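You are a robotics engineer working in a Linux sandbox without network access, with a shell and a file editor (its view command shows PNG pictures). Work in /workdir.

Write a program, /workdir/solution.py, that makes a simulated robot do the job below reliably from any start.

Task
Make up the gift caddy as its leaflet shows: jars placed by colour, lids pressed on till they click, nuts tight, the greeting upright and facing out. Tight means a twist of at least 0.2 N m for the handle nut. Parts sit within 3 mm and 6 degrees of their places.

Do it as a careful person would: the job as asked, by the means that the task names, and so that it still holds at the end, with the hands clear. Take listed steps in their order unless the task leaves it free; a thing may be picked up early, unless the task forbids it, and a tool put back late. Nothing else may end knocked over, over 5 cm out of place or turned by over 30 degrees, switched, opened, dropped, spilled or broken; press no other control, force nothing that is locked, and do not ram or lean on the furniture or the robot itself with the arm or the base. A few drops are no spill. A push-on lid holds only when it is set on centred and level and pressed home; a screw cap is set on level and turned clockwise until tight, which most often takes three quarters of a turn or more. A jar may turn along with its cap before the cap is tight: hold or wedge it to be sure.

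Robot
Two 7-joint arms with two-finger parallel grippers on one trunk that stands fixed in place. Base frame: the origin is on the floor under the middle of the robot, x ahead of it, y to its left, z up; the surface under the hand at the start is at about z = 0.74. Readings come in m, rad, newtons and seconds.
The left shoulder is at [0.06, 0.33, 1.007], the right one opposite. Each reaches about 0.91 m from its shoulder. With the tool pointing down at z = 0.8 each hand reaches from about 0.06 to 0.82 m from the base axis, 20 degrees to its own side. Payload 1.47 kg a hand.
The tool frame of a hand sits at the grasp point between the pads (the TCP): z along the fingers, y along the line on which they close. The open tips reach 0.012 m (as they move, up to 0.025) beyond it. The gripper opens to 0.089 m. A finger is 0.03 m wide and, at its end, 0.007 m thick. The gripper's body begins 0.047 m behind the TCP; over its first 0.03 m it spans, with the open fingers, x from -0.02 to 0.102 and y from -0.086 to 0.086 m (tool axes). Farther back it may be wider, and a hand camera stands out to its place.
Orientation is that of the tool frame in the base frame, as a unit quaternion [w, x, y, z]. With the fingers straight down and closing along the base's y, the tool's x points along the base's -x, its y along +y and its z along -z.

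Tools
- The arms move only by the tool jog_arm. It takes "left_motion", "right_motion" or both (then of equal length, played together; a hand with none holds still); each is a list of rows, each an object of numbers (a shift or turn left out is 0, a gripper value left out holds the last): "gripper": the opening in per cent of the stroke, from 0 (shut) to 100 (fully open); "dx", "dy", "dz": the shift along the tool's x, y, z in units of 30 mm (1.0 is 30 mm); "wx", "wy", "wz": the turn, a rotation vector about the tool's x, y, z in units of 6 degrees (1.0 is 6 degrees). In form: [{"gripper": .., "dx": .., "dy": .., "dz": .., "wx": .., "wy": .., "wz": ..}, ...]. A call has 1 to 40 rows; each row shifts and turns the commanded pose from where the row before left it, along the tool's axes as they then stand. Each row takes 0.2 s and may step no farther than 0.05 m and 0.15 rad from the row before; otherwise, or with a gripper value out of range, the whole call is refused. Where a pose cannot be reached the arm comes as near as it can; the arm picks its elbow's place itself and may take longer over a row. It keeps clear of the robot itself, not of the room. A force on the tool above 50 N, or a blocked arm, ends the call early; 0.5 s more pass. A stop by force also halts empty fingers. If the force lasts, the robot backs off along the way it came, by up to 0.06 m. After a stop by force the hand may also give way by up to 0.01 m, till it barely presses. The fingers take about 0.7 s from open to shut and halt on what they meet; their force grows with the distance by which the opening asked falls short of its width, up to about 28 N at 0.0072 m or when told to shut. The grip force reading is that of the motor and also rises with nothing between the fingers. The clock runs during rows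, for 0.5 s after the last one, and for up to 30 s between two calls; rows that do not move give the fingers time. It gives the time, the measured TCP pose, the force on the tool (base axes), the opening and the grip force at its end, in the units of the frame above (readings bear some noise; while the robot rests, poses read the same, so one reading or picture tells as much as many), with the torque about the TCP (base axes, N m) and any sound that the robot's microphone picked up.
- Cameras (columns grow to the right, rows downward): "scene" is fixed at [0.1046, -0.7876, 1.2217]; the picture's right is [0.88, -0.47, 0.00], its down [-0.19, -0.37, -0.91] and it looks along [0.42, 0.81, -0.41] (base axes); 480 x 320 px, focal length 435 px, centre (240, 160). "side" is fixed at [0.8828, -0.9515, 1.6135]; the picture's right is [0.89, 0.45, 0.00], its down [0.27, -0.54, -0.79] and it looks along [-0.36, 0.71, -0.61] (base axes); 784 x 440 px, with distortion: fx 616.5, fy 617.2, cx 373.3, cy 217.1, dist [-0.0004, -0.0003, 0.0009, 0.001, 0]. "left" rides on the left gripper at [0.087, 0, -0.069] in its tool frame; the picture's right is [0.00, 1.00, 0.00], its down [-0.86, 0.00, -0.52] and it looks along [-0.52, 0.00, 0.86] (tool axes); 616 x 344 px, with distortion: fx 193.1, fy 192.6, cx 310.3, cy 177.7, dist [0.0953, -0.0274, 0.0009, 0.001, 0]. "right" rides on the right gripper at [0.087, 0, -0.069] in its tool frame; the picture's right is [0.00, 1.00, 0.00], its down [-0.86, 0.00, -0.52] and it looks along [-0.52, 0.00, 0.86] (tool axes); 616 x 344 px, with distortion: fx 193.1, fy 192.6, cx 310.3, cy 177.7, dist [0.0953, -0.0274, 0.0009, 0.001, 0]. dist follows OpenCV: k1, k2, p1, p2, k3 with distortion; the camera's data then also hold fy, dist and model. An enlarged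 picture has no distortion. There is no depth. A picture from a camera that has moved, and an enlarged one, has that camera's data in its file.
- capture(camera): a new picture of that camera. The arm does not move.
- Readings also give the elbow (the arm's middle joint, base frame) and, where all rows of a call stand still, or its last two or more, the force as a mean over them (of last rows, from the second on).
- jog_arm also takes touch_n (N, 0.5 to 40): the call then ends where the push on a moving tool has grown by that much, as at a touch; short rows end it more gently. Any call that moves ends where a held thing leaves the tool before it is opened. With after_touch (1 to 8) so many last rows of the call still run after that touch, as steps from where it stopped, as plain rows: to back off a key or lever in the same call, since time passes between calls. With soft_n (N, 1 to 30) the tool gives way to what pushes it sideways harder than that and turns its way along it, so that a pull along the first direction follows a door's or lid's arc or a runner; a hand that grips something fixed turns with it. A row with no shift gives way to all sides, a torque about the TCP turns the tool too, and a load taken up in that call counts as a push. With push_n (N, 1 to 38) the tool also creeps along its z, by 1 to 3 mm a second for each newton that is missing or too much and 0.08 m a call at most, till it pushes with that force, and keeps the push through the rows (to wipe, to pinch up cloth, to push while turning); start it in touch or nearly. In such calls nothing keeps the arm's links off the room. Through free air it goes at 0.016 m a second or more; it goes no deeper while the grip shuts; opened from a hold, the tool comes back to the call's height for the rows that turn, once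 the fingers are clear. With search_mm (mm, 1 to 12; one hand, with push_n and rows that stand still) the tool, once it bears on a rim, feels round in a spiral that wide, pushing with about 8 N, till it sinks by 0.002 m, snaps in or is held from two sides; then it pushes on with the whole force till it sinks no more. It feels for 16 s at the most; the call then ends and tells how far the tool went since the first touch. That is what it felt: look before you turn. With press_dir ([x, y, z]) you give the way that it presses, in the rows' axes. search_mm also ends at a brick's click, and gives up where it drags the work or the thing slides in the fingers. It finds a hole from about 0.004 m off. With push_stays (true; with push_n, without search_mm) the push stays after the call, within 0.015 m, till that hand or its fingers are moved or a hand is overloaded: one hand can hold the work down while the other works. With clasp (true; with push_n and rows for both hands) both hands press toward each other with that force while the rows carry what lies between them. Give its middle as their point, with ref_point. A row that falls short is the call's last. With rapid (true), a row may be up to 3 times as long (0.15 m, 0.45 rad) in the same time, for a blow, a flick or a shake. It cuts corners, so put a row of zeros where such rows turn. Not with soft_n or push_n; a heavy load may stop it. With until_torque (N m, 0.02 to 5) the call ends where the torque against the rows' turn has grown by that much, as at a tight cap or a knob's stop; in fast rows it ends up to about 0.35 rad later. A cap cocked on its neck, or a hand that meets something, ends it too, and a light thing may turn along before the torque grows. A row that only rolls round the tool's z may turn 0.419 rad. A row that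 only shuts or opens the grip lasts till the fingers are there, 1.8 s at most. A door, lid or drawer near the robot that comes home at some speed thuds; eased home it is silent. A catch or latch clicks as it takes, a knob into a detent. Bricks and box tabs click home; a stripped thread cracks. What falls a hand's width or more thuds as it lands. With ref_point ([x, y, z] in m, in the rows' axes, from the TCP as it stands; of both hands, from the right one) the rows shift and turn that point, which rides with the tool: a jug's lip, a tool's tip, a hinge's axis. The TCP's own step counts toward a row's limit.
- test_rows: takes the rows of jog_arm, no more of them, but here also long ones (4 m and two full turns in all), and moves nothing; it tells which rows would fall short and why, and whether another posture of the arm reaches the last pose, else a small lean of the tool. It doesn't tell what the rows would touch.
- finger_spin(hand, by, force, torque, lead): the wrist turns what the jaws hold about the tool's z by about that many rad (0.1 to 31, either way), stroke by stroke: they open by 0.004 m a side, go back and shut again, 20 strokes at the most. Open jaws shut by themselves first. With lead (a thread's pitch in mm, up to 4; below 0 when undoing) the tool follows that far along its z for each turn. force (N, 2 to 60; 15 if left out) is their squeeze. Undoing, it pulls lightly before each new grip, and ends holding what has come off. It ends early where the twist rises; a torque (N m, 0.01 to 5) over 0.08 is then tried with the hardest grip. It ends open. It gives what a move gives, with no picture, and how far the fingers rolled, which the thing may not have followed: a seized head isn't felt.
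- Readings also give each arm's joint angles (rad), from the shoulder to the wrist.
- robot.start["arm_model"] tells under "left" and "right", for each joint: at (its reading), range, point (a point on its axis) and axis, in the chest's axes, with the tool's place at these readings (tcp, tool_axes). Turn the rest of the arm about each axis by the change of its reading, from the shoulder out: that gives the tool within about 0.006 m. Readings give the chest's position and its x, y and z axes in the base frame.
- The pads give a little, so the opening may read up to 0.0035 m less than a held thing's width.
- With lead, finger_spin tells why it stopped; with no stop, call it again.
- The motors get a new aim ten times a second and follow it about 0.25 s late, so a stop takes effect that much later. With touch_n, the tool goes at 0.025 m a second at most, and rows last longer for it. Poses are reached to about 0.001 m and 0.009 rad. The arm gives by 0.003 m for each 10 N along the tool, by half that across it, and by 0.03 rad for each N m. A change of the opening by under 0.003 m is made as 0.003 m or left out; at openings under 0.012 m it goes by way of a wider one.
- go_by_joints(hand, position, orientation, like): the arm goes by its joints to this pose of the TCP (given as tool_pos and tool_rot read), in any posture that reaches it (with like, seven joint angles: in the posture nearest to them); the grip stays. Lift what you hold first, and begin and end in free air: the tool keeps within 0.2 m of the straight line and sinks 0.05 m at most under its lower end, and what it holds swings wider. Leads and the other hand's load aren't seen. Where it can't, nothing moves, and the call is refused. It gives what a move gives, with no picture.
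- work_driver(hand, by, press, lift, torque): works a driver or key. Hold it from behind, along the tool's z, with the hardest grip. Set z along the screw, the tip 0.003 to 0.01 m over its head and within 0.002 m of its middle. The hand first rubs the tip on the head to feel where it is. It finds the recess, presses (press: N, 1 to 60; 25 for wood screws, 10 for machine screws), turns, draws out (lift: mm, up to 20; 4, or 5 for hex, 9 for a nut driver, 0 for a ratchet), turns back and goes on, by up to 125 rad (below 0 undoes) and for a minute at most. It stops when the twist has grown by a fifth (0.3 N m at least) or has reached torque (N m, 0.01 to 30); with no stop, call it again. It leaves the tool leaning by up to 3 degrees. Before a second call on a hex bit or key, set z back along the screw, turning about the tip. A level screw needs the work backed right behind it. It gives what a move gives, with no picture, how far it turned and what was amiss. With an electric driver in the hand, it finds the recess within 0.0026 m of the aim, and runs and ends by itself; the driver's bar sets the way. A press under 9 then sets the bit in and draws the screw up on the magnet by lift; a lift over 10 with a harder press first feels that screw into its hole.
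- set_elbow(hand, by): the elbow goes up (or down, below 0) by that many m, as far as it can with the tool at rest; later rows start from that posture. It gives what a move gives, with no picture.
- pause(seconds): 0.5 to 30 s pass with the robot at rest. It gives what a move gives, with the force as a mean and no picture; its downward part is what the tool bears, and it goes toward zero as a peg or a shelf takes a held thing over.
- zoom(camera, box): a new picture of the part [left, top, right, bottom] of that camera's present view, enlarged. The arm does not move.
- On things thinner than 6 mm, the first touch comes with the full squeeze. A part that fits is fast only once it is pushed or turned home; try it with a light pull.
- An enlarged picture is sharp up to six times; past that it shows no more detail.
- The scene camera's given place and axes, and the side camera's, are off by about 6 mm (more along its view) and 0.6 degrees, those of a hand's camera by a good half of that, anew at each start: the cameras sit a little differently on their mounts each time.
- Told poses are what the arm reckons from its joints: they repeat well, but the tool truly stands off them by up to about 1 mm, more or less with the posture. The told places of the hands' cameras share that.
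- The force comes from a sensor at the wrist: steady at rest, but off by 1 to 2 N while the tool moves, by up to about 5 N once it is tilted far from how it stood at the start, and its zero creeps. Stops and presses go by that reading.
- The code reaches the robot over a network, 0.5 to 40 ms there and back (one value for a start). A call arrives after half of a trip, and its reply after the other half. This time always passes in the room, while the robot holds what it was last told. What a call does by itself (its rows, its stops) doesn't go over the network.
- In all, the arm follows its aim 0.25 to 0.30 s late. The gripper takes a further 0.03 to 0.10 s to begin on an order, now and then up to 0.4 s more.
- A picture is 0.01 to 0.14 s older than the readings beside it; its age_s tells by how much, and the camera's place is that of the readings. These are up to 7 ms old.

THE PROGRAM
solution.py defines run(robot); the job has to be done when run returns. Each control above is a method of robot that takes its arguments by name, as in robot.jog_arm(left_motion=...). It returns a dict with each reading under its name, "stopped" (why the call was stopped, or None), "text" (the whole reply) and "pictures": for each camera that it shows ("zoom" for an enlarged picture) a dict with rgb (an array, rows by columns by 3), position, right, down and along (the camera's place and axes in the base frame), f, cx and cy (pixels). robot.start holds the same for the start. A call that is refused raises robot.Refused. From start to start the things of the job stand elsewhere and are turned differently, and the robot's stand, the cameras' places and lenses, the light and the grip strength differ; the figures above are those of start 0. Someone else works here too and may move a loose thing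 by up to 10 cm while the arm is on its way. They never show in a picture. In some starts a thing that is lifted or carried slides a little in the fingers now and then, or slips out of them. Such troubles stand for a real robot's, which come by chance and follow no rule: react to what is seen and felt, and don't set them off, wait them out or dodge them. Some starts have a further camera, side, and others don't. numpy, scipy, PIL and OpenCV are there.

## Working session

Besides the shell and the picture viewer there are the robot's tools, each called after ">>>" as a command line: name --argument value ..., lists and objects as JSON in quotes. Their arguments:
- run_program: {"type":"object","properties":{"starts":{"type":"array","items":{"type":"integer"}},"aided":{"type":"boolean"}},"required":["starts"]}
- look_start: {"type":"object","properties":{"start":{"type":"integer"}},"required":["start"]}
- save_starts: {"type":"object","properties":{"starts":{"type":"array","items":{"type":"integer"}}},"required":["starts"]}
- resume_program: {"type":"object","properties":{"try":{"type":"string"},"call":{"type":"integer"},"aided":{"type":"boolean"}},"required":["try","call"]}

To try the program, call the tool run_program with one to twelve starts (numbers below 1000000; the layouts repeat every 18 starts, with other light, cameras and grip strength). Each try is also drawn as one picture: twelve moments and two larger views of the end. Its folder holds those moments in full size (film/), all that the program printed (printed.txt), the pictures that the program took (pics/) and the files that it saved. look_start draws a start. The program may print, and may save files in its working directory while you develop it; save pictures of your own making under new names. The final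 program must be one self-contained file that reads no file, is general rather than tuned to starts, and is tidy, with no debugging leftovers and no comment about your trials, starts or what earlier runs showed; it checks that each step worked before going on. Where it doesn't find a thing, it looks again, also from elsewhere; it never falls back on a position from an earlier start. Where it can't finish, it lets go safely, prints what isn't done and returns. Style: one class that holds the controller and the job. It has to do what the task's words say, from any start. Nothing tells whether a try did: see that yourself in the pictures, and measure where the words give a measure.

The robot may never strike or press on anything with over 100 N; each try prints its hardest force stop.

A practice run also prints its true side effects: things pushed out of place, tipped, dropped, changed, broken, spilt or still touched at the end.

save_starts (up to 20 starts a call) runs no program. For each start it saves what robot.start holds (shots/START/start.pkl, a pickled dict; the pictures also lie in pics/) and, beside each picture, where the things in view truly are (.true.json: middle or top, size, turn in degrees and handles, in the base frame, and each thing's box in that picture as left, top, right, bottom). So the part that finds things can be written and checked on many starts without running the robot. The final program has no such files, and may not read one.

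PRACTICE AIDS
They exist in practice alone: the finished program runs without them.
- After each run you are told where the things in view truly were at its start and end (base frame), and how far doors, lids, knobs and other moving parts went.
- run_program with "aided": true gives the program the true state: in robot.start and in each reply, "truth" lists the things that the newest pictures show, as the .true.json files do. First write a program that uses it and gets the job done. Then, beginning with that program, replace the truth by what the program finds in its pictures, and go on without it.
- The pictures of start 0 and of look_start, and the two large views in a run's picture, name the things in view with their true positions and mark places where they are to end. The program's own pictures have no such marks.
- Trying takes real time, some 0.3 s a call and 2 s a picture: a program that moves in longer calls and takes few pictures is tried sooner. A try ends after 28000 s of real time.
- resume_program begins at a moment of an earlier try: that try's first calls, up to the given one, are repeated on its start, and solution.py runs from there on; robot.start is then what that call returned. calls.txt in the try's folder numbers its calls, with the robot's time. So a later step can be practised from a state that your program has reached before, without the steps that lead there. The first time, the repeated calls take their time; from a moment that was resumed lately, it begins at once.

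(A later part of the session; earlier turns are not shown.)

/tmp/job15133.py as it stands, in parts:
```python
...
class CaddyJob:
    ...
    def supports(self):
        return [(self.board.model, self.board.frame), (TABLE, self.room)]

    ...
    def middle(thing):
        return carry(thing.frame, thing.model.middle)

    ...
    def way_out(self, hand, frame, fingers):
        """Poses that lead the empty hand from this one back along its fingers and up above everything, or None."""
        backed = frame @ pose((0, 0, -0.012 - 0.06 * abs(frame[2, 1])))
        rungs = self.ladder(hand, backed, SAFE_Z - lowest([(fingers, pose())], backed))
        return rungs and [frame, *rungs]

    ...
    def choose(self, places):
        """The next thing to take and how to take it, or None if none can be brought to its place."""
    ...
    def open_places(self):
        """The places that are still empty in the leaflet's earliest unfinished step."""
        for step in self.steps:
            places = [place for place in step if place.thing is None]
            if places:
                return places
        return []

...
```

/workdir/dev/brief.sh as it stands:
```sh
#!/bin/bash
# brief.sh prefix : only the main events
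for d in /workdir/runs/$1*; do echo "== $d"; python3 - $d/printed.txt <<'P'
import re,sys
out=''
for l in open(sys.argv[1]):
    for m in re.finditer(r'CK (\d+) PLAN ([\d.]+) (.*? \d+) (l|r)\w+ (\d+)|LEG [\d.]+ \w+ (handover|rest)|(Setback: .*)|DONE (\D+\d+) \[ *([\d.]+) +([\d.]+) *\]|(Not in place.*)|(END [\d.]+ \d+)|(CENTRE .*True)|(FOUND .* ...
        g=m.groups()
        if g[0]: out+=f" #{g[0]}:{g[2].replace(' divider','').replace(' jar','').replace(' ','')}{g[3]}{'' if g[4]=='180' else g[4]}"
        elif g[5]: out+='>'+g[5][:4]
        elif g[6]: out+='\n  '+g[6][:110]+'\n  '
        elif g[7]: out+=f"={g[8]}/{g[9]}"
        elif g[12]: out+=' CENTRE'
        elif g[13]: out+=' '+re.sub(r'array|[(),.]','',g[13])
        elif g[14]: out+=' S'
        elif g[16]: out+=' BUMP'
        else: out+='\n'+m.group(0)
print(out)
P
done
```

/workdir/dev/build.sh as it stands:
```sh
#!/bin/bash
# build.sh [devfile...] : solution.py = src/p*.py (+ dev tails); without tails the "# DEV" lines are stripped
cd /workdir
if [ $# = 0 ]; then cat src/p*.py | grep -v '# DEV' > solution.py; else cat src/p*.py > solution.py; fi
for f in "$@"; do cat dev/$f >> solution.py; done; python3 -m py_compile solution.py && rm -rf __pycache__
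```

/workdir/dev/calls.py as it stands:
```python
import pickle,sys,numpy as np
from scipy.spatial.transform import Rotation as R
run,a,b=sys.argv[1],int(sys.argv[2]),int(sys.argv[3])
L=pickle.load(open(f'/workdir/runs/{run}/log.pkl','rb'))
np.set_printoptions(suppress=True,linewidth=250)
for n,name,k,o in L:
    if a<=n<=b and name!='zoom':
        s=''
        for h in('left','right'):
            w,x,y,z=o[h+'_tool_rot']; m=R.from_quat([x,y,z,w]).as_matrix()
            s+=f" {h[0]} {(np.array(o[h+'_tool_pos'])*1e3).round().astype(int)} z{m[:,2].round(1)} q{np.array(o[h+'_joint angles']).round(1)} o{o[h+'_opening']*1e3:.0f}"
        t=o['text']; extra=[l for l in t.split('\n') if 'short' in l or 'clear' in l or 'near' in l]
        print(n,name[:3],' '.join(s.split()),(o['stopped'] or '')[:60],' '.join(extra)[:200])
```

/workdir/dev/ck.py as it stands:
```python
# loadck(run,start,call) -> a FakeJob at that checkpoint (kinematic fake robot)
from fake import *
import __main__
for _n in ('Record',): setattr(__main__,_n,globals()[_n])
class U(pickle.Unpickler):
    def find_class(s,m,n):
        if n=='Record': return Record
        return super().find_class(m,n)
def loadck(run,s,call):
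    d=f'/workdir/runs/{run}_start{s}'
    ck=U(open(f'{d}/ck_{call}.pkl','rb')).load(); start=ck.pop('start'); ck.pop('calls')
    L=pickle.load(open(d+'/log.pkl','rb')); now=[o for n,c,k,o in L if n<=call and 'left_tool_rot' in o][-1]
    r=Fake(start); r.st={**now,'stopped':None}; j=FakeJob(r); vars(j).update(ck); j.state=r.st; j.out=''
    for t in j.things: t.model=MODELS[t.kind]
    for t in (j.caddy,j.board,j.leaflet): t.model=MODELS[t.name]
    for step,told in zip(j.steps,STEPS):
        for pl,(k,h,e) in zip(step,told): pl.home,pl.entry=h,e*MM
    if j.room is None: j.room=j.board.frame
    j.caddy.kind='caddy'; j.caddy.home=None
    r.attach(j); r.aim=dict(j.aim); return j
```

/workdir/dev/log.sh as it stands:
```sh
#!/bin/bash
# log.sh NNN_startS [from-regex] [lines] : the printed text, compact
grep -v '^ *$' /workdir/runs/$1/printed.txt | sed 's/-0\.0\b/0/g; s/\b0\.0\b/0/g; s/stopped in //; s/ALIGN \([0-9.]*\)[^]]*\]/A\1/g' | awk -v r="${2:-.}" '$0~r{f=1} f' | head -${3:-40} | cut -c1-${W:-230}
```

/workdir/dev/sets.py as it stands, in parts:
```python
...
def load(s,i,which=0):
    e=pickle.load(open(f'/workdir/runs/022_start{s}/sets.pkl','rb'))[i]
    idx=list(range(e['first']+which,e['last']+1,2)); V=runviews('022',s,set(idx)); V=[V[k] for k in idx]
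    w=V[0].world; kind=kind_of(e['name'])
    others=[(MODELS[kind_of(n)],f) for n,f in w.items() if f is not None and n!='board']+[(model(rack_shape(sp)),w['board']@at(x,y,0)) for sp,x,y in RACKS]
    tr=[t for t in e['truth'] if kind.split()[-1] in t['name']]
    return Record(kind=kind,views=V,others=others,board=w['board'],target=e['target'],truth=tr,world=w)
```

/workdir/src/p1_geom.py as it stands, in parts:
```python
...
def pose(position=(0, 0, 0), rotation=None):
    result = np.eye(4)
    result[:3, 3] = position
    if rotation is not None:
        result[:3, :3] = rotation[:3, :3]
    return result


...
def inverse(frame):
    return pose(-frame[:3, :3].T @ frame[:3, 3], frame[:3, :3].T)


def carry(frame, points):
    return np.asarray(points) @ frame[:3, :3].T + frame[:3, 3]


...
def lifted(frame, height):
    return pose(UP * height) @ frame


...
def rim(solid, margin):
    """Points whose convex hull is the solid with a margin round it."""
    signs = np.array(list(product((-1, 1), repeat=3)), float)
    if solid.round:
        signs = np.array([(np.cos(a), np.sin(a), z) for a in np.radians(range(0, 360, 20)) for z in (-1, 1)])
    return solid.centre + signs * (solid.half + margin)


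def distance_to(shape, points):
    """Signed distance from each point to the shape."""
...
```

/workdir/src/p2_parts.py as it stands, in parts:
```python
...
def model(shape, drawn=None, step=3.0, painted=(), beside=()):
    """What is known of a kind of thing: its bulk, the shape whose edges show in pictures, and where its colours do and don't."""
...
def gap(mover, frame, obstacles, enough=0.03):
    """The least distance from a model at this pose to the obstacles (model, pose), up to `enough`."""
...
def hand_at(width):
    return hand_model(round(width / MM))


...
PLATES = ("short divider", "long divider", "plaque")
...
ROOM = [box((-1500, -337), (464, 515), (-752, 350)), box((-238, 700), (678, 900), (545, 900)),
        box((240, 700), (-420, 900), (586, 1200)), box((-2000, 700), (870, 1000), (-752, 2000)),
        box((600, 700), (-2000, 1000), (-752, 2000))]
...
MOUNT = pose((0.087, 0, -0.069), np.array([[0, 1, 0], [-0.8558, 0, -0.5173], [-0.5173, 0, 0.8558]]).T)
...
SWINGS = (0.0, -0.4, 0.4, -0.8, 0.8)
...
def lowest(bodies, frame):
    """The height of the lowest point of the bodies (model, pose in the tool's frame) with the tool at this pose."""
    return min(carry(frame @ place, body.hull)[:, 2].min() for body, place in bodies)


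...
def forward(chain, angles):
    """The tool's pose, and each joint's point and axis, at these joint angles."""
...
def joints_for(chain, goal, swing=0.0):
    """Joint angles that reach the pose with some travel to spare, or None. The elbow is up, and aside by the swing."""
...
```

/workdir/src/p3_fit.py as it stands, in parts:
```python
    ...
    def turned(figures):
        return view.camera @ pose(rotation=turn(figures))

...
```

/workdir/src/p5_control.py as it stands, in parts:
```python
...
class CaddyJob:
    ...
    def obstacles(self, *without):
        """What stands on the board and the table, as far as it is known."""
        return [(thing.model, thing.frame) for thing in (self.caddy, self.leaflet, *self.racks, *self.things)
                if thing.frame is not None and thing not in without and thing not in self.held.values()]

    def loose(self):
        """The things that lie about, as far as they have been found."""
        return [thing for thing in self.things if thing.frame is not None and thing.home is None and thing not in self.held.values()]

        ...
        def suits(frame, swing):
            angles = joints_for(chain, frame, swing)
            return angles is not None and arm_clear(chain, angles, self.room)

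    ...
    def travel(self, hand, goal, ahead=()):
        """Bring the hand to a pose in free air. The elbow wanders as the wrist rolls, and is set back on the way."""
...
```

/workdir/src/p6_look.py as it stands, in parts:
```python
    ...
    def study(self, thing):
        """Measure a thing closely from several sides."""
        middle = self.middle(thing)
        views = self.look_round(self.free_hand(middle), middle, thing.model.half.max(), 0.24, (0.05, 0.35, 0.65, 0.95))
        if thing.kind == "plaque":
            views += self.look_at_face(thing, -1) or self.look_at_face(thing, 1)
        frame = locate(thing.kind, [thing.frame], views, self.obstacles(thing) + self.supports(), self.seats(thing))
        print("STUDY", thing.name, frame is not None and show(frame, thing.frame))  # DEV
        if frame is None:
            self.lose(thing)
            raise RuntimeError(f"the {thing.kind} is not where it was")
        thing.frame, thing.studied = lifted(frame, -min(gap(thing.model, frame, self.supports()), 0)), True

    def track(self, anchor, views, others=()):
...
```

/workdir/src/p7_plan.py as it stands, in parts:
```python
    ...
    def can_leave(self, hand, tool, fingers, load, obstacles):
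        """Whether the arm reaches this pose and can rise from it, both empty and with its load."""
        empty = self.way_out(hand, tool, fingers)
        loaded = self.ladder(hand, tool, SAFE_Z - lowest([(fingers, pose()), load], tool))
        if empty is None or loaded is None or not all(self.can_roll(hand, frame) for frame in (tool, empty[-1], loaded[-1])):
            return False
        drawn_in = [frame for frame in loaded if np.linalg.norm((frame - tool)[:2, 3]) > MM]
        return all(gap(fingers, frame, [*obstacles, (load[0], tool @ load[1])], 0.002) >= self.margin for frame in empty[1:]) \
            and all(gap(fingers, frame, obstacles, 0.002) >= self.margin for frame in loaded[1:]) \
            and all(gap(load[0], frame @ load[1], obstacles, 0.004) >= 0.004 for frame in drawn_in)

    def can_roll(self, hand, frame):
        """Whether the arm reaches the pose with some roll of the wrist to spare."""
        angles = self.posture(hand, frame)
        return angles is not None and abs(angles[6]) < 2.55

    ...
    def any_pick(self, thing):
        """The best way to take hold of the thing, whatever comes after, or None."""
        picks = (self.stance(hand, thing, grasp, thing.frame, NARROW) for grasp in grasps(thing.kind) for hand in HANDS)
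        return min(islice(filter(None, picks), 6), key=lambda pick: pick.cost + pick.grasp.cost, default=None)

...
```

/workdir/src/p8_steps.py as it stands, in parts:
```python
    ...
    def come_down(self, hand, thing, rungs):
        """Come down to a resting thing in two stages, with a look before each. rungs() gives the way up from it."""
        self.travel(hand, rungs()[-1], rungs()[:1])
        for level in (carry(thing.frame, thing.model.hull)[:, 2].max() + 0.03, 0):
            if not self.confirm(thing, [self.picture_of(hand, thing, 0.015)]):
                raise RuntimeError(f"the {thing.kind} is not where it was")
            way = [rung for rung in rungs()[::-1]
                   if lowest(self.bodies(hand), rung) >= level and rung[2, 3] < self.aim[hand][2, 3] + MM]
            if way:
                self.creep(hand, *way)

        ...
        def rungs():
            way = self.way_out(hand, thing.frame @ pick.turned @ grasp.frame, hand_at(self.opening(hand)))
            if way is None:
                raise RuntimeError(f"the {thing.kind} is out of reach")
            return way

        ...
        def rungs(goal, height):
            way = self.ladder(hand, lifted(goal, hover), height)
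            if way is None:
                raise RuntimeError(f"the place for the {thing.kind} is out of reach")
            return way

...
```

```bash
cd /workdir; cat src/p3_fit.py | sed -n 1,215p
```

```text
# ---------------------------------------------------------------- fitting shapes to pictures

def make_view(shot, hand, tool, mount, opening, gains):
    """An undistorted picture with its camera's pose and the pixels that the hand itself leaves free."""
    rgb = np.asarray(shot["rgb"])
    tone = cv2.GaussianBlur(np.sqrt(rgb.astype(np.float32) / 255 + 0.02), (0, 0), 0.7)
    grain = max(float(np.median(np.linalg.norm(np.diff(tone, axis=1), axis=2))), 0.002)
    view = Record(rgb=rgb, tone=tone, grain=grain, f=shot["f"], centre=np.array([shot["cx"], shot["cy"]]) - 0.5,
                  hand=hand, tool=tool, camera=tool @ mount, free=np.ones(rgb.shape[:2], np.uint8), gains=gains, maps={})
    body = hand_at(opening + 0.002).shape
    for solid in [body[0], *body[6:]]:
        corners = carry(inverse(mount), rim(solid, 1.5 * MM))
        cv2.fillConvexPoly(view.free, cv2.convexHull(np.round(project(view, corners)).astype(np.int32)), 0)
    return view


def project(view, points):
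    """Pixel places of points that are given in the camera's frame."""
    return points[..., :2] / np.maximum(points[..., 2:], 0.01) * view.f + view.centre


def sample(image, pixels):
    flat = pixels.reshape(-1, 2).astype(np.float32)
    padded = np.resize(flat, (len(flat) // 1000 + 1, 1000, 2))
    values = cv2.remap(image, padded, None, cv2.INTER_LINEAR, borderMode=cv2.BORDER_REPLICATE)
    return values.reshape(-1, *image.shape[2:])[:len(flat)].reshape(*pixels.shape[:-1], *image.shape[2:])


def shown(view, pixels, margin=4):
    """Which pixels lie in the picture and not on the hand."""
    inside = ((pixels > margin) & (pixels < np.array(view.rgb.shape[1::-1]) - 1 - margin)).all(-1)
    return inside & (sample(view.free, pixels) > 0)


def unhidden(view, points, others):
    """Which points (base frame) lie in the picture with neither the hand nor the other things before them."""
    local = carry(inverse(view.camera), points)
    seen = shown(view, project(view, local)) & (local[:, 2] > 0.02)
    for other, frame in others:
        back = inverse(frame)
        seen[seen] = ~hides(other.shape, carry(back, points[seen]), carry(back, view.camera[:3, 3]))
    return seen


def visible_edges(model, frame, view, others):
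    """The model's edge points and their directions, as far as the view shows them."""
    eye = carry(inverse(frame), view.camera[:3, 3])
    sides = outline(model.drawn, eye, model.step)
    points, tangents = (np.vstack(pair) for pair in zip(model.edges, sides))
    seen = ~hides(model.drawn, points, eye)
    seen &= np.linalg.norm(np.cross(unit(eye - points), tangents), axis=1) > 0.15
    seen[seen] = unhidden(view, carry(frame, points[seen]), others)
    return points[seen], tangents[seen]


def edge_normals(view, to_camera, points, tangents):
    pixels = project(view, carry(to_camera, points))
    along = unit(project(view, carry(to_camera, points + 0.1 * MM * tangents)) - pixels)
    return pixels, along[..., ::-1] * (1, -1)


def nearest_edges(view, pixels, normals, reach):
    """For each pixel, how far along its normal the picture's edge lies, and how clear that is (0 to 1)."""
    steps = np.arange(-np.ceil(2 * reach) - 2, np.ceil(2 * reach) + 2.1, 0.5)
    line = pixels[:, None] + normals[:, None] * steps[:, None]
    along = normals[:, None, ::-1] * (-1, 1)
    profile = sum(sample(view.tone, line + shift * along) for shift in (-1.5, 0, 1.5)) / 3
    slope = np.linalg.norm(profile[:, 2:] - profile[:, :-2], axis=2)
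    before, middle, after = slope[:, :-2], slope[:, 1:-1], slope[:, 2:]
    steps = steps[2:-2]
    clear = np.clip(middle / (middle + 4 * view.grain) * 1.25 - 0.25, 0, 1)
    best = ((middle >= before) & (middle > after)) * np.sqrt(middle) * clear * np.exp(-0.5 * (steps / reach) ** 2)
    at = np.arange(len(pixels)), best.argmax(1)
    fine = 0.25 * (after[at] - before[at]) / np.maximum(2 * middle[at] - before[at] - after[at], 1e-6)
    return steps[at[1]] + np.clip(fine, -0.5, 0.5), clear[at] * (best[at] > 0)


def fit_edges(sightings, placed, spread, reaches):
    """Adjust some figures till the models' edges lie on the pictures' edges.

    sightings: (view, model, other things) for each picture; placed(figures) gives for each of them the poses
    of the camera and of the model. The figures start at zero and are expected within `spread` of it; each
    round looks for edges within its reach (mm). Each camera may also point a little off, as the arm's posture has it.
    Returns the figures and, for each sighting, the share of the model's edges that were found.
    """
    count = len(spread)
    spread = np.r_[spread, np.full(3 * len(sightings), 0.0015)]
    figures = np.zeros(len(spread))

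    def pointed(values):
        return [(camera @ pose(rotation=turn(off)), frame)
                for (camera, frame), off in zip(placed(values[:count]), values[count:].reshape(-1, 3))]

    for reach in reaches:
        marks = []
        for (view, model, others), (camera, frame) in zip(sightings, pointed(figures)):
            view = Record(**{**vars(view), "camera": camera})
            points, tangents = visible_edges(model, frame, view, others)
            pixels, normals = edge_normals(view, inverse(camera) @ frame, points, tangents)
            per_mm = view.f * MM / max(carry(inverse(camera) @ frame, model.middle)[2], 0.05)
            fine = max(1.0, 0.3 * per_mm)
            offsets, clear = nearest_edges(view, pixels, normals, max(fine, reach * per_mm))
            marks.append(Record(view=view, points=points, normals=normals / fine, clear=clear,
                                goals=pixels + normals * offsets[:, None],
                                reach=np.full(len(points), max(1.0, reach * per_mm / fine))))

        def misses(values):
            return [((project(m.view, carry(inverse(camera) @ frame, m.points)) - m.goals) * m.normals).sum(1)
                    for m, (camera, frame) in zip(marks, pointed(values))]

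        miss = np.concatenate(misses(figures))
        clear, reach = np.concatenate([m.clear for m in marks]), np.concatenate([m.reach for m in marks])
        slopes = np.stack([(np.concatenate(misses(figures + 1e-5 * row)) - miss) / 1e-5
                           for row in block_diag(np.eye(count), np.tile(np.eye(3), len(marks)))], 1)
        owner = np.repeat(np.eye(len(marks)), [len(m.points) for m in marks], 0)
        slopes = np.hstack([slopes[:, :count], np.tile(slopes[:, count:], len(marks)) * np.repeat(owner, 3, 1)])
        change = np.zeros(len(spread))
        for scale in np.geomspace(reach, np.maximum(0.4, reach / 4), 6) if len(miss) else ():
            weight = 0.25 * clear / (1 + ((miss + slopes @ change) / scale) ** 2) ** 2 / scale ** 2
            change = -np.linalg.solve((slopes.T * weight) @ slopes + np.diag(spread ** -2.0),
                                      (slopes.T * weight) @ miss + figures / spread ** 2)
        figures = figures + change
    found = [np.mean((np.abs(miss) < 1.0) & (m.clear > 0.25)) if len(miss) >= 10 else np.nan
             for m, miss in zip(marks, misses(figures))]
    return figures[:count], np.array(found)


def fit_pose(model, frame, views, others, shift, twist, reaches=(4, 3, 2, 1, 0.5), axes=None):
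    """The pose near the given one that suits the views best, and the share of its edges found (nan if none is in view).

    It is expected within `shift` (mm) along and `twist` (degrees) about each of the base's or the given axes.
    """
    pivot = pose(carry(frame, model.middle), axes)

    def moved(figures):
        return pivot @ nudge(figures) @ inverse(pivot) @ frame

    figures, found = fit_edges([(view, model, others) for view in views],
                               lambda values: [(view.camera, moved(values)) for view in views],
                               np.r_[np.array(shift) * MM, np.radians(twist)], reaches)
    return moved(figures), np.nan if np.isnan(found).all() else np.nanmean(found)


def align(view, model, frame, others):
    """Turn the view's camera a little, so that a known thing shows in its place. Returns the share of its edges found."""
    def turned(figures):
        return view.camera @ pose(rotation=turn(figures))

    figures, found = fit_edges([(view, model, others)], lambda values: [(turned(values), frame)], (0.005, 0.005, 0.003),
                               (5, 3, 2, 1, 0.5))
    if found[0] > 0.4:
        view.camera = turned(figures)
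    return found[0]


def edge_field(view, blur=0):
    """The picture's edges, blurred by so many pixels. Each is the cosine and sine of twice its normal's angle."""
    if 0 not in view.maps:
        across, down = (cv2.Sobel(view.tone, cv2.CV_32F, *order, scale=1 / 8) for order in ((1, 0), (0, 1)))
        doubled = np.dstack([(across ** 2 - down ** 2).sum(2), 2 * (across * down).sum(2)])
        size = np.sqrt(np.linalg.norm(doubled, axis=2))
        ridge = cv2.Canny(*((slope * 20 / view.grain).astype(np.int16) for slope in (across, down)), 25, 45, L2gradient=True)
        view.maps[0] = unit(doubled) * ((ridge > 0) * view.free * size / (size + 2 * view.grain))[..., None].astype(np.float32)
    if blur not in view.maps:
        view.maps[blur] = cv2.GaussianBlur(view.maps[0], (0, 0), blur) * 2.5 * blur
    return view.maps[blur]


def edge_support(view, points, tangents, blur):
    """How well (up to 1) the picture's edges run along the tangents at these points, all in the camera's frame."""
    pixels = project(view, points)
    x, y = np.moveaxis(unit(tangents[..., :2] * points[..., 2:] - points[..., :2] * tangents[..., 2:]), -1, 0)
    width = np.clip(round(blur * view.f / max(np.median(points[..., 2]), 0.05)), 1, 12)
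    field = sample(edge_field(view, int(width)), pixels)
    return np.clip(field[..., 0] * (y * y - x * x) - 2 * field[..., 1] * x * y, -0.3, 1)


def fit_load(model, tool, in_hand, views, others):
    """How a thing truly lies in the hand, and the share of its edges found. It may have slid and turned between the pads."""
    slides = np.array([at(x, 0, z + 12) @ spin(1, pitch) @ at(0, 0, -12) for x in range(-16, 17, 2) for z in range(-8, 21, 2)
                       for pitch in range(-27, 28, 3)])
    frames, scores = tool @ slides @ in_hand, np.zeros(len(slides))
    for view in views:
        points, tangents = (values[::3] for values in visible_edges(model, tool @ in_hand, view, others))
        change = (inverse(view.camera) @ frames).astype(np.float32)
        turns = change[:, :3, :3].transpose(0, 2, 1)
        if len(points) > 3:
            scores += edge_support(view, points @ turns + change[:, None, :3, 3], tangents @ turns, 1.2 * MM).mean(1)
    fits = [fit_pose(model, frame, views, others, (2, 0.4, 2), (0.3, 2, 0.3), (4, 3, 2, 1, 0.5, 0.3), tool)
            for frame in (tool @ in_hand, frames[scores.argmax()])]
    frame, found = fits[int(fits[1][1] > fits[0][1] + 0.06)]
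    return inverse(tool) @ frame, found


def fit_mount(views, caddy, others):
    """How the camera truly sits on the hand, from its views of the caddy. Also the caddy's pose and the share found."""
    def solved(figures):
        return MOUNT @ nudge(figures[:6]), caddy @ nudge(figures[6:])

    def placed(figures):
        mount, frame = solved(figures)
        return [(view.tool @ mount, frame) for view in views]

    spread = np.r_[np.full(3, 4 * MM), np.full(3, 0.012), 8 * MM, 8 * MM, 0.02 * MM, 0.001, 0.001, 0.03]
    figures, found = fit_edges([(view, MODELS["caddy"], others) for view in views], placed, spread,
                               (7, 6, 5, 4, 3, 2, 1, 0.5, 0.3))
    return *solved(figures), float(np.min(np.nan_to_num(found)))
```

```bash
cd /workdir; dev/brief.sh 037 2>&1 | head -120
```

```text
== /workdir/runs/037_start108
 #70:short1r=0.7/0.6 #95:short0r=0.5/1. #117:long2r167
  Setback: the long divider slipped out
   FOUND long divider 2 [ 620 -241  772] 0 S #171:long2r=0.7/1.2 S S #222:orange8l=1./0.3 #243:green5l=1.2/2.1 #264:yellow3l
  Setback: the caddy is not where it was
  =0.6/0.8 #320:orange7l=1./0.5 #341:green6l=1.5/2.2 #362:yellow4l75>hand=1.4/1.1 #420:lid10l
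  Setback: the lid slipped out
   FOUND lid 10 [456 182 759] 0 S #471:lid10l
  Setback: the caddy is not where it was
  =0.7/1.2 #551:lid14l=0.3/0.7 #578:lid9l=0.7/0.1 #607:lid12l=1.6/0.5 #635:lid11l=0.7/1.6 #669:lid13l=1.2/1.5 CENTRE CENTRE CENTRE
  Setback: the caddy is not where it was
   BUMP BUMP=1.6/0.1 S S #877:nut17r BUMP=0.5/0.3 #958:nut16r170>rest S #985:nut16r BUMP=0.2/0.2 S #1087:plaque18r S=1.4/1.
Not in place: nothing
END 2258.0 2601
== /workdir/runs/037_start109
 #70:short1r144=0.6/0.1 #101:short0r155=0.6/0.1 #125:long2r144>hand=0.7/0.9 S #179:orange7l=1./0.9 #202:green6l170=1.1/0.6 #224:yellow3l=0.2/1. #245:orange8l170=0.6/0.8 #275:green5l=0.3/1.2 #298:yellow4l170=0.3/0.1 S S #355:lid9l=0.7/0.3 #387:lid10l=0.8/1.4 #414:lid11l=1.5/0.8 #443:lid13l=1.3/0.3 #472:lid12l=1./0.7 #506:lid14l
  Setback: the lid is not where it was
   #551:lid14l
  Setback: the lid is not where it was
   #592:lid14l
  Setback: the lid is not where it was
   #633:lid14l170
  Setback: the fingers missed the lid
   FOUND lid 14 [476 543 754] 19 S #686:lid14l
  Setback: the lid is not where it was
   #726:lid14l170
  Setback: the lid slipped out
   FOUND lid 14 [481 547 754] 19 S #779:lid14l
  Setback: the lid is not where it was
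   #818:lid14l
  Setback: the lid slipped out
   FOUND lid 14 [491 550 755] 21 S #870:lid14l170
  Setback: the lid is not where it was
   #914:lid14l170
  Setback: the lid is not where it was
   #952:lid14l
  Setback: the lid is not where it was
   #993:lid14l
  Setback: the lid is not where it was
   #1034:lid14l170
  Setback: the lid is not where it was
   #1075:lid14l
  Setback: the lid is not where it was
   #1116:lid14l
  Setback: the lid is not where it was
   #1157:lid14l170
  Setback: the lid is not where it was
   FOUND lid 14 [491 550 754] 21 S #1209:lid14l
  Setback: the lid is not where it was
   #1253:lid14l170
  Setback: the lid is not where it was
   #1294:lid14l
  Setback: the lid is not where it was
   #1335:lid14l
  Setback: the lid is not where it was
   #1376:lid14l170
  Setback: the lid is not where it was
  
Not in place: 1 x lid, 1 x bar, 2 x nut, 1 x plaque
END 2597.9 2316
== /workdir/runs/037_start110
 #73:short1r=1.3/0.3 #97:short0r=0.4/0.5 #123:long2r167=1./1.4 S #166:orange7l=0.4/0.3 #187:green5l=0.8/1.3 #208:yellow3l #229:yellow3r
  Setback: the yellow jar is not where it was
  =0.6/1.4 #261:orange8l=1.1/0.9 #281:green6l=0.9/1.9 #303:yellow4l135>rest S #331:yellow4l170=0.1/1.3 S S
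  Setback: the lid is not where it was
   FOUND lid 14 [340 490 756] 23 S #419:lid9l=0.7/0.7 #447:lid10l=1.7/0.1 #475:lid11l=0.6/0.1 #504:lid12l BUMP=0.8/0.6 #532:lid13l=0.9/1.1 #560:lid14l
  Setback: the lid is not where it was
   FOUND lid 14 [340 490 756] 23 S #619:lid14l
  Setback: the lid is not where it was
   FOUND lid 14 [340 490 756] 23 S #674:lid14l170
  Setback: no free way for the left hand
   FOUND lid 14 [340 490 756] 23 S #723:lid14l
  Setback: the lid is not where it was
   FOUND lid 14 [340 490 756] 23 S #778:lid14l
  Setback: the lid is not where it was
   FOUND lid 14 [340 490 756] 23 S #833:lid14l170
  Setback: the lid is not where it was
   FOUND lid 14 [340 490 756] 23 S #889:lid14l170
  Setback: the lid is not where it was
  
  Setback: stopped in row 3 (left hand): the arm was blocked (forearm on something outside); the commanded pose 
  
  Setback: stopped in row 3 (left hand): the arm was blocked (forearm on something outside); the commanded pose 
   FOUND lid 14 [340 490 756] 23 S #949:lid14l
  Setback: the lid is not where it was
   FOUND lid 14 [340 490 756] 23 S #1004:lid14l
  Setback: the lid is not where it was
   FOUND lid 14 [340 490 756] 23 S #1059:lid14l170
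  Setback: no free way for the left hand
   FOUND lid 14 [340 490 756] 23 S #1108:lid14l170
  Setback: the lid is not where it was
   FOUND lid 14 [340 490 756] 23 S #1163:lid14l
  Setback: the lid is not where it was
   FOUND lid 14 [340 490 756] 23 S #1218:lid14l
  Setback: the lid is not where it was
   FOUND lid 14 [340 490 756] 23 S #1274:lid14l
  Setback: the lid is not where it was
   FOUND lid 14 [340 490 756] 23 S #1329:lid14l170
  Setback: no free way for the left hand
   FOUND lid 14 [340 490 756] 23 S #1378:lid14l170
  Setback: the lid is not where it was
   FOUND lid 14 [340 490 756] 23 S #1430:lid14l
  Setback: the lid is not where it was
  
Not in place: 1 x lid, 1 x bar, 2 x nut, 1 x plaque
END 2715.1 2444
== /workdir/runs/037_start111
 #65:short1r
  Setback: the short divider slipped out
   FOUND short divider 1 [545  37 784] 77 S #120:short0r=0.5/0.9 #148:short1l90>hand=0.8/0.6 #191:long2r167=1.4/0.6 S S #244:orange8l=0.6/0.6 #268:green6l=1.6/1.1 #292:yellow4l=0.7/0.3 #315:orange7l=0.1/1. #341:green5l=0.8/0.8 #363:yellow3l170=0.3/1.7 S S #412:lid9l BUMP=1.1/0.7 #439:lid11l=0.7/0.3 #473:lid10l=0.9/0.2 #501:lid12l=0.8/0.4 #529:lid13l=0.6/0.9 #558:lid14l160>rest S #584:lid14l=0.7/0.4 CENTRE BUMP BUMP BUMP=1.4/0.6 S S #729:nut17r BUMP=0.5/0.2 #814:nut16r>rest S #846:nut16l BUMP=1.3/0.8 S #952:plaque18r S=0.4/1.
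Not in place: nothing
END 1971.4 2186
== /workdir/runs/037_start112
 #68:short1r
  Setback: the short divider slipped out
   FOUND short divider 1 [ 539 -220  760] 112 S #121:short0r=0.3/0.4
  Setback: the short divider cannot be taken
  
  Setback: the short divider cannot be taken
  
```

```bash
cd /workdir; python3 - <<'E'
import re
p='src/p6_look.py'; s=open(p).read()
old="""        thing.frame, thing.studied = lifted(frame, -min(gap(thing.model, frame, self.supports()), 0)), True
"""
new="""        points = carry(frame, thing.model.hull)
        sunk = min(distance_to(other.shape, carry(inverse(place), points)).min() for other, place in self.supports())
        thing.frame, thing.studied = lifted(frame, -min(sunk, 0)), True
"""
assert old in s
open(p,'w').write(s.replace(old,new))
E
dev/build.sh tail.py; W=260 dev/log.sh 037_start110 'CK 889' 22; python3 dev/calls.py 037_start110 889 912
```

```text
CK 889 PLAN 1636.8 lid 14 left 170 2.6
[316] CONFIRM lid 14 0.54 [-2.6 3.8 0 0 0 0.3]
[317] CONFIRM lid 14 0.33 [-1.4 1.5 0 0 0 -0.9]
Setback: the lid is not where it was
 @work>advance>fetch>come_down
Setback: row 3 (left hand): the arm was blocked (forearm on something outside); the commanded pose is now the measured one
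 @work>recover>check_board>overview>travel>move
Setback: row 3 (left hand): the arm was blocked (forearm on something outside); the commanded pose is now the measured one
 @work>recover>check_board>overview>travel>move
[318] [319] MOVED [0.89 0.58 0.61 0.6  0.51 0.54 0.5  0.48]
BOARD 0.87 0.89 [-0.2 1.0 0 0 0 0.2]
[320] [321] [322] [323] [324] [325] CONFIRM lid 14 0.42 [1.0 -3.0 0 0 0 -1.9]
  LOC lid 0.86 0.98 1.1 1730 [339.7 490.  756. ] 23 False
  LOC lid 0.65 0.97 1.8 1695 [340.  489.7 754.4] 158 False
  LOC lid 0.86 0.98 1.1 1731 [339.7 490.  756. ] 23 False
  LOC lid 0.65 0.97 1.8 1696 [340.  489.7 754.4] 158 False
FOUND lid 14 (array([340., 490., 756.]), 23)
CK 930 [326] [327] [328] [329]   LOC lid 0.86 0.97 0.8 1097 [339.8 490.1 757.7] 23 False
  LOC lid 0.61 0.97 0.6 1072 [340.1 489.8 756.8] 158 False
STUDY lid 14 [0.1 0.1 1.6 0.5 0.3 0]
CK 940 [330] [331] [332] [333] TRACK 0.88 [-0.1 0.1 0.1 0 0 0] CONFIRM orange jar 8 0.73 [0 -0.1 0 0 0 0]
CK 949 PLAN 1752.2 lid 14 left 180 2.8
890 jog l [525 118 980] z[ 0. 0.2 -1. ] q[ 0.5 0.2 0. 1.8 -0.2 1.2 2. ] o66 r [ 529 -281 1000] z[ 0. 0.3 -0.9] q[ 0.2 -0. -0.2 2. 0.4 1.2 1.5] o89  
891 jog l [328 504 944] z[ 0.3 -0.4 -0.8] q[-0.1 -0.6 -0.8 2.6 0.2 1.1 1.2] o66 r [ 529 -282 1000] z[ 0. 0.3 -0.9] q[ 0.2 -0. -0.2 2. 0.4 1.2 1.5] o89  
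892 go_ l [329 505 944] z[ 0.3 -0.4 -0.8] q[-1. -0.4 0. 2.5 0.6 1.2 0.9] o66 r [ 529 -281 1000] z[ 0. 0.3 -0.9] q[ 0.2 -0. -0.2 2. 0.4 1.2 1.5] o89  
894 jog l [326 509 849] z[ 0.3 -0.4 -0.8] q[-0.9 -0.2 0. 2.6 0.7 1. 0.7] o66 r [ 529 -281 1000] z[ 0. 0.3 -0.9] q[ 0.2 -0. -0.2 2. 0.4 1.2 1.5] o89  
896 jog l [321 511 882] z[ 0.3 -0.4 -0.8] q[-0.9 -0.3 -0. 2.6 0.6 1.1 0.8] o66 r [ 529 -282 1000] z[ 0. 0.3 -0.9] q[ 0.2 -0. -0.2 2. 0.4 1.2 1.5] o89 stopped in row 8 (left hand): the arm was blocked; the comma 
897 jog l [320 508 883] z[ 0.3 -0.4 -0.8] q[-0.9 -0.3 -0. 2.6 0.6 1.1 0.8] o66 r [ 529 -281 1000] z[ 0. 0.3 -0.9] q[ 0.2 -0. -0.2 2. 0.4 1.2 1.5] o89 stopped in row 3 (left hand): the arm was blocked (forearm o 
898 jog l [318 505 885] z[ 0.3 -0.5 -0.8] q[-0.9 -0.3 -0. 2.6 0.6 1.1 0.8] o66 r [ 530 -281 1000] z[ 0. 0.3 -0.9] q[ 0.2 -0. -0.2 2. 0.4 1.2 1.5] o89 stopped in row 3 (left hand): the arm was blocked (forearm o 
899 jog l [319 506 895] z[ 0.3 -0.4 -0.8] q[-0.9 -0.3 -0. 2.6 0.6 1.1 0.8] o66 r [ 529 -281 1000] z[ 0. 0.3 -0.9] q[ 0.2 -0. -0.2 2. 0.4 1.2 1.5] o89 stopped in row 3 (left hand): the arm was blocked (forearm o 
900 jog l [318 504 898] z[ 0.3 -0.5 -0.8] q[-0.9 -0.3 -0. 2.6 0.6 1.1 0.8] o66 r [ 530 -281 1000] z[ 0. 0.3 -0.9] q[ 0.2 -0. -0.2 2. 0.4 1.2 1.5] o89 stopped in row 3 (left hand): the arm was blocked; the comma 
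901 jog l [349 419 960] z[ 0.2 -0.1 -1. ] q[-0.6 -0.7 0.2 2.7 0.4 1.1 0.3] o66 r [ 529 -281 1000] z[ 0. 0.3 -0.9] q[ 0.2 -0. -0.2 2. 0.4 1.2 1.5] o89  
902 go_ l [350 418 960] z[ 0.2 -0.1 -1. ] q[-0.4 -0.7 0. 2.7 0.3 1. 0.5] o66 r [ 530 -281 1000] z[ 0. 0.3 -0.9] q[ 0.2 -0. -0.2 2. 0.4 1.2 1.5] o89  
903 jog l [ 431 319 1066] z[ 0.5 0. -0.9] q[-0.1 -0.8 0.1 2.6 0.1 0.8 -0.1] o66 r [ 529 -281 1000] z[ 0. 0.3 -0.9] q[ 0.2 -0. -0.2 2. 0.4 1.2 1.5] o89  
905 jog l [ 431 68 1065] z[ 0.5 -0. -0.9] q[-0.1 -0.6 0.7 2.3 0.1 0.8 0.6] o66 r [ 529 -281 1000] z[ 0. 0.3 -0.9] q[ 0.2 -0. -0.2 2. 0.4 1.2 1.5] o89  
906 go_ l [ 431 69 1066] z[ 0.5 -0. -0.9] q[ 0.7 -0.4 0. 2.3 -0.5 0.9 1. ] o66 r [ 529 -281 1000] z[ 0. 0.3 -0.9] q[ 0.2 -0. -0.2 2. 0.4 1.2 1.5] o89  
908 jog l [ 431 69 1066] z[ 0.5 -0. -0.9] q[ 0.7 -0.4 0. 2.3 -0.5 0.9 1. ] o89 r [ 529 -281 1000] z[ 0. 0.3 -0.9] q[ 0.2 -0. -0.2 2. 0.4 1.2 1.5] o89  
909 jog l [ 376 279 1013] z[ 0.3 0.2 -0.9] q[ 0.4 -0.7 -0. 2.6 -0.3 1.1 1.6] o89 r [ 529 -281 1000] z[ 0. 0.3 -0.9] q[ 0.2 -0. -0.2 2. 0.4 1.2 1.5] o89  
910 jog l [323 454 967] z[ 0. 0.1 -1. ] q[-0.1 -0.7 -0.3 2.6 -0.3 1.2 2.2] o89 r [ 529 -281 1000] z[ 0. 0.3 -0.9] q[ 0.2 -0. -0.2 2. 0.4 1.2 1.5] o89  
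911 go_ l [323 454 966] z[ 0. 0.1 -1. ] q[-0.4 -0.7 0. 2.7 -0.1 1.1 2. ] o89 r [ 529 -281 1000] z[ 0. 0.3 -0.9] q[ 0.2 -0. -0.2 2. 0.4 1.2 1.5] o89  
912 jog l [312 500 952] z[ 0. -0. -1.] q[-0.5 -0.6 -0. 2.6 -0. 1.1 2.2] o89 r [ 529 -281 1000] z[ 0. 0.3 -0.9] q[ 0.2 -0. -0.2 2. 0.4 1.2 1.5] o89  
```

```bash
cd /workdir/dev; cat > t1.py <<'E'
from ck import *
import builtins
P=builtins.print
j=loadck('037',110,889); j.margin=.002
L=pickle.load(open('/workdir/runs/037_start110/log.pkl','rb'))
def clr(angles):
    chain=j.chains['left']
    tool, points, _ = forward(chain, angles)
    shoulder, elbow, wrist, flange = points[[1, 3, 5, 6]]
    spots = [(shoulder + elbow) / 2, elbow, (elbow + wrist) / 2, wrist, flange, tool[:3, 3], (tool @ MOUNT)[:3, 3]]
    return (distance_to(ROOM, carry(inverse(j.room), spots))*1000).round(), (carry(inverse(j.room),wrist)*1000).round()
for n,c,k,o in L:
    if 890<=n<=901 and 'left_joint angles' in o: P(n,c,clr(o['left_joint angles']))
th,pick=j.choose(j.open_places())
tool=th.frame@pick.turned@pick.grasp.frame
for f in j.way_out('left',tool,hand_at(pick.grasp.width+pick.slack)):
    P((f[:3,3]*1000).round(), f[:3,2].round(2), [ (sw,clr(a)[0][3]) for sw in SWINGS for a in [joints_for(j.chains['left'],f,sw)] if a is not None])
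E
python3 t1.py
```

```text
890 jog_arm (array([280., 353., 438., 302., 300., 415., 338.]), array([-42.,  -3., 476.]))
891 jog_arm (array([243., 287., 173.,  77., 124., 188., 112.]), array([-295.,  437.,  409.]))
892 go_by_joints (array([281., 359., 215., 101., 124., 188., 112.]), array([-275.,  429.,  421.]))
894 jog_arm (array([257., 323., 170.,  79., 121., 184., 109.]), array([-266.,  429.,  333.]))
896 jog_arm (array([266., 337., 185.,  71., 117., 179., 105.]), array([-274.,  434.,  364.]))
897 jog_arm (array([267., 339., 186.,  70., 115., 179., 103.]), array([-276.,  433.,  365.]))
898 jog_arm (array([268., 340., 188.,  71., 116., 179., 103.]), array([-276.,  432.,  367.]))
899 jog_arm (array([270., 343., 192.,  73., 116., 179., 103.]), array([-277.,  432.,  376.]))
900 jog_arm (array([271., 344., 193.,  73., 115., 178., 103.]), array([-277.,  433.,  379.]))
901 jog_arm (array([304., 386., 291., 212., 212., 251., 233.]), array([-257.,  289.,  440.]))
[335. 495. 780.] [ 0.24 -0.3  -0.92] [(0.0, np.float64(131.0)), (-0.4, np.float64(130.0)), (0.4, np.float64(132.0)), (-0.8, np.float64(129.0)), (0.8, np.float64(133.0))]
[332. 500. 794.] [ 0.24 -0.3  -0.92] [(0.0, np.float64(123.0)), (-0.4, np.float64(121.0)), (0.4, np.float64(125.0)), (-0.8, np.float64(117.0))]
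[332. 500. 813.] [ 0.24 -0.3  -0.92] [(0.0, np.float64(119.0)), (-0.4, np.float64(115.0)), (0.4, np.float64(123.0)), (-0.8, np.float64(108.0))]
[332. 500. 831.] [ 0.24 -0.3  -0.92] [(0.0, np.float64(116.0)), (-0.4, np.float64(110.0)), (0.4, np.float64(121.0)), (-0.8, np.float64(100.0))]
[332. 500. 850.] [ 0.24 -0.3  -0.92] [(0.0, np.float64(113.0)), (-0.4, np.float64(106.0)), (0.4, np.float64(119.0)), (-0.8, np.float64(94.0))]
[332. 500. 868.] [ 0.24 -0.3  -0.92] [(0.0, np.float64(111.0)), (-0.4, np.float64(102.0)), (0.4, np.float64(118.0)), (-0.8, np.float64(88.0))]
[332. 500. 887.] [ 0.24 -0.3  -0.92] [(0.0, np.float64(111.0)), (-0.4, np.float64(101.0)), (0.4, np.float64(120.0)), (-0.8, np.float64(84.0))]
[332. 500. 906.] [ 0.24 -0.3  -0.92] [(0.0, np.float64(114.0)), (-0.4, np.float64(103.0)), (0.4, np.float64(124.0)), (-0.8, np.float64(85.0))]
[332. 500. 924.] [ 0.24 -0.3  -0.92] [(0.0, np.float64(121.0)), (-0.4, np.float64(108.0)), (0.4, np.float64(131.0)), (-0.8, np.float64(89.0))]
[332. 500. 943.] [ 0.24 -0.3  -0.92] [(0.0, np.float64(129.0)), (-0.4, np.float64(116.0)), (0.4, np.float64(140.0)), (-0.8, np.float64(96.0))]
```

```bash
cd /workdir; python3 - <<'E'
p='src/p7_plan.py'; s=open(p).read()
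old="""not all(self.can_roll(hand, frame) for frame in (tool, empty[-1], loaded[-1])):"""
new="""not all(self.can_roll(hand, frame) for frame in (*empty[::3], empty[-1], loaded[-1])):"""
assert old in s
open(p,'w').write(s.replace(old,new))
p='src/p8_steps.py'; s=open(p).read()
old="""self.travel(hand, rungs()[-1], rungs()[:1])"""
new="""self.travel(hand, rungs()[-1], rungs()[::3])"""
assert old in s
open(p,'w').write(s.replace(old,new))
p='src/p5_control.py'; s=open(p).read()
old="""suits(frame, swing) for frame in way[4::4]) \\"""
new="""suits(frame, swing) for frame in (*way[4::4], *down[3:-1:3])) \\"""
assert old in s
open(p,'w').write(s.replace(old,new))
E
dev/build.sh tail.py; cd dev; cat > t2.py <<'E'
from ck import *
import builtins
P=builtins.print
for a in (('037',112,142),('036',41,939),('036',35,1137)):
    try: j=loadck(*a)
    except Exception as e: P(a,e); continue
    j.margin=.002
    P(a)
    for t in j.loose():
        if t.kind in (*PLATES,'bar') :
            j.plans={}
            b=inverse(j.board.frame)@t.frame
            P(t.name,(carry(b,t.model.middle)*1000).round(),'x',b[:3,0].round(2),'y',b[:3,1].round(2),'z',b[:3,2].round(2),'gap',round(gap(t.model,t.frame,j.obstacles(t))*1000,1), 'low',round(lowest([(t.model,pose())],t.frame)*1000,1), bool(j.any_pick(t)))
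E
python3 t2.py; ls ../runs/037_start112/ | head -30; cat see.py | head -30
```

```text
('037', 112, 142)
short divider 1 [  44. -241.    9.] x [-0.37  0.    0.93] y [0. 1. 0.] z [-0.93  0.   -0.37] gap 0.7 low 752.0 False
long divider 2 [ 125. -261.   18.] x [ 1. -0.  0.] y [ 0.  1. -0.] z [-0.  0.  1.] gap -0.5 low 752.0 True
bar 15 [-182.  -54.   -3.] x [ 0.85 -0.01  0.53] y [0.01 1.   0.01] z [-0.53 -0.    0.85] gap 30.0 low 736.7 False
plaque 18 [ -80. -201.   22.] x [ 1.   -0.01 -0.  ] y [ 0.01  1.   -0.  ] z [0. 0. 1.] gap -0.1 low 752.0 True
('036', 41, 939)
short divider 0 [  59. -240.   18.] x [ 1. -0. -0.] y [0. 1. 0.] z [ 0. -0.  1.] gap -1.4 low 752.0 True
short divider 1 [  -6. -240.   18.] x [ 1. -0.  0.] y [0. 1. 0.] z [-0. -0.  1.] gap -1.0 low 752.0 True
long divider 2 [ 124. -260.   18.] x [ 1. -0.  0.] y [ 0.  1. -0.] z [-0.  0.  1.] gap -0.8 low 752.0 True
plaque 18 [ -90. -101.    3.] x [-0.01  0.02 -1.  ] y [-0.17 -0.99 -0.02] z [-0.99  0.17  0.01] gap 0.3 low 751.9 False
('036', 35, 1137)
short divider 0 [  -5. -238.   18.] x [1. 0. 0.] y [-0.  1. -0.] z [-0.  0.  1.] gap 0.2 low 752.0 True
short divider 1 [  62. -239.   18.] x [1. 0. 0.] y [-0.  1.  0.] z [-0. -0.  1.] gap -0.7 low 752.0 True
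long divider 2 [ 126. -259.   18.] x [1. 0. 0.] y [-0.  1. -0.] z [-0.  0.  1.] gap -0.5 low 752.0 True
plaque 18 [ -14. -143.    1.] x [ 0.02 -0.01 -1.  ] y [0.57 0.82 0.  ] z [ 0.82 -0.57  0.02] gap 0.2 low 750.6 False
calls.txt
ck_111.pkl
ck_121.pkl
ck_128.pkl
ck_142.pkl
ck_166.pkl
ck_186.pkl
ck_206.pkl
ck_68.pkl
ck_79.pkl
film
film.png
log.pkl
pics
printed.txt
solution.py
views.pkl
from off import *
# see.py run start cols idx... [r]  (r = raw)
raw=sys.argv[-1]=='r'; a=sys.argv[1:-1] if raw else sys.argv[1:]
V=runviews(a[0],a[1],set(map(int,a[3:])))
sheet([label(V[int(i)].rgb[...,::-1].copy() if raw else drawworld(V[int(i)]),f'{i} c{V[int(i)].call}') for i in a[3:]],int(a[2]))
```

```bash
cd /workdir/dev; cat > t3.py <<'E'
from ck import *
import builtins
P=builtins.print
imgs=[]
for a,name in ((('037',112,142),'short divider 1'),(('036',41,939),'plaque 18'),(('036',35,1137),'plaque 18')):
    j=loadck(*a); t=next(t for t in j.things if t.name==name); c=j.middle(t)
    im=np.full((500,500,3),255,np.uint8)
    def px(p): return np.c_[250-(p[:,1]-c[1])*2000, 250-(p[:,0]-c[0])*2000].astype(np.int32)
    for m,f in [(j.board.model,j.board.frame)]+j.obstacles():
        for s in m.shape:
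            cv2.polylines(im,[cv2.convexHull(px(carry(f,rim(s,0))))],True,(0,0,255) if f is t.frame else (0,0,0),1)
    imgs.append(im)
cv2.imwrite('a.png',np.hstack(imgs))
E
python3 t3.py
```

```text
(no output)
```

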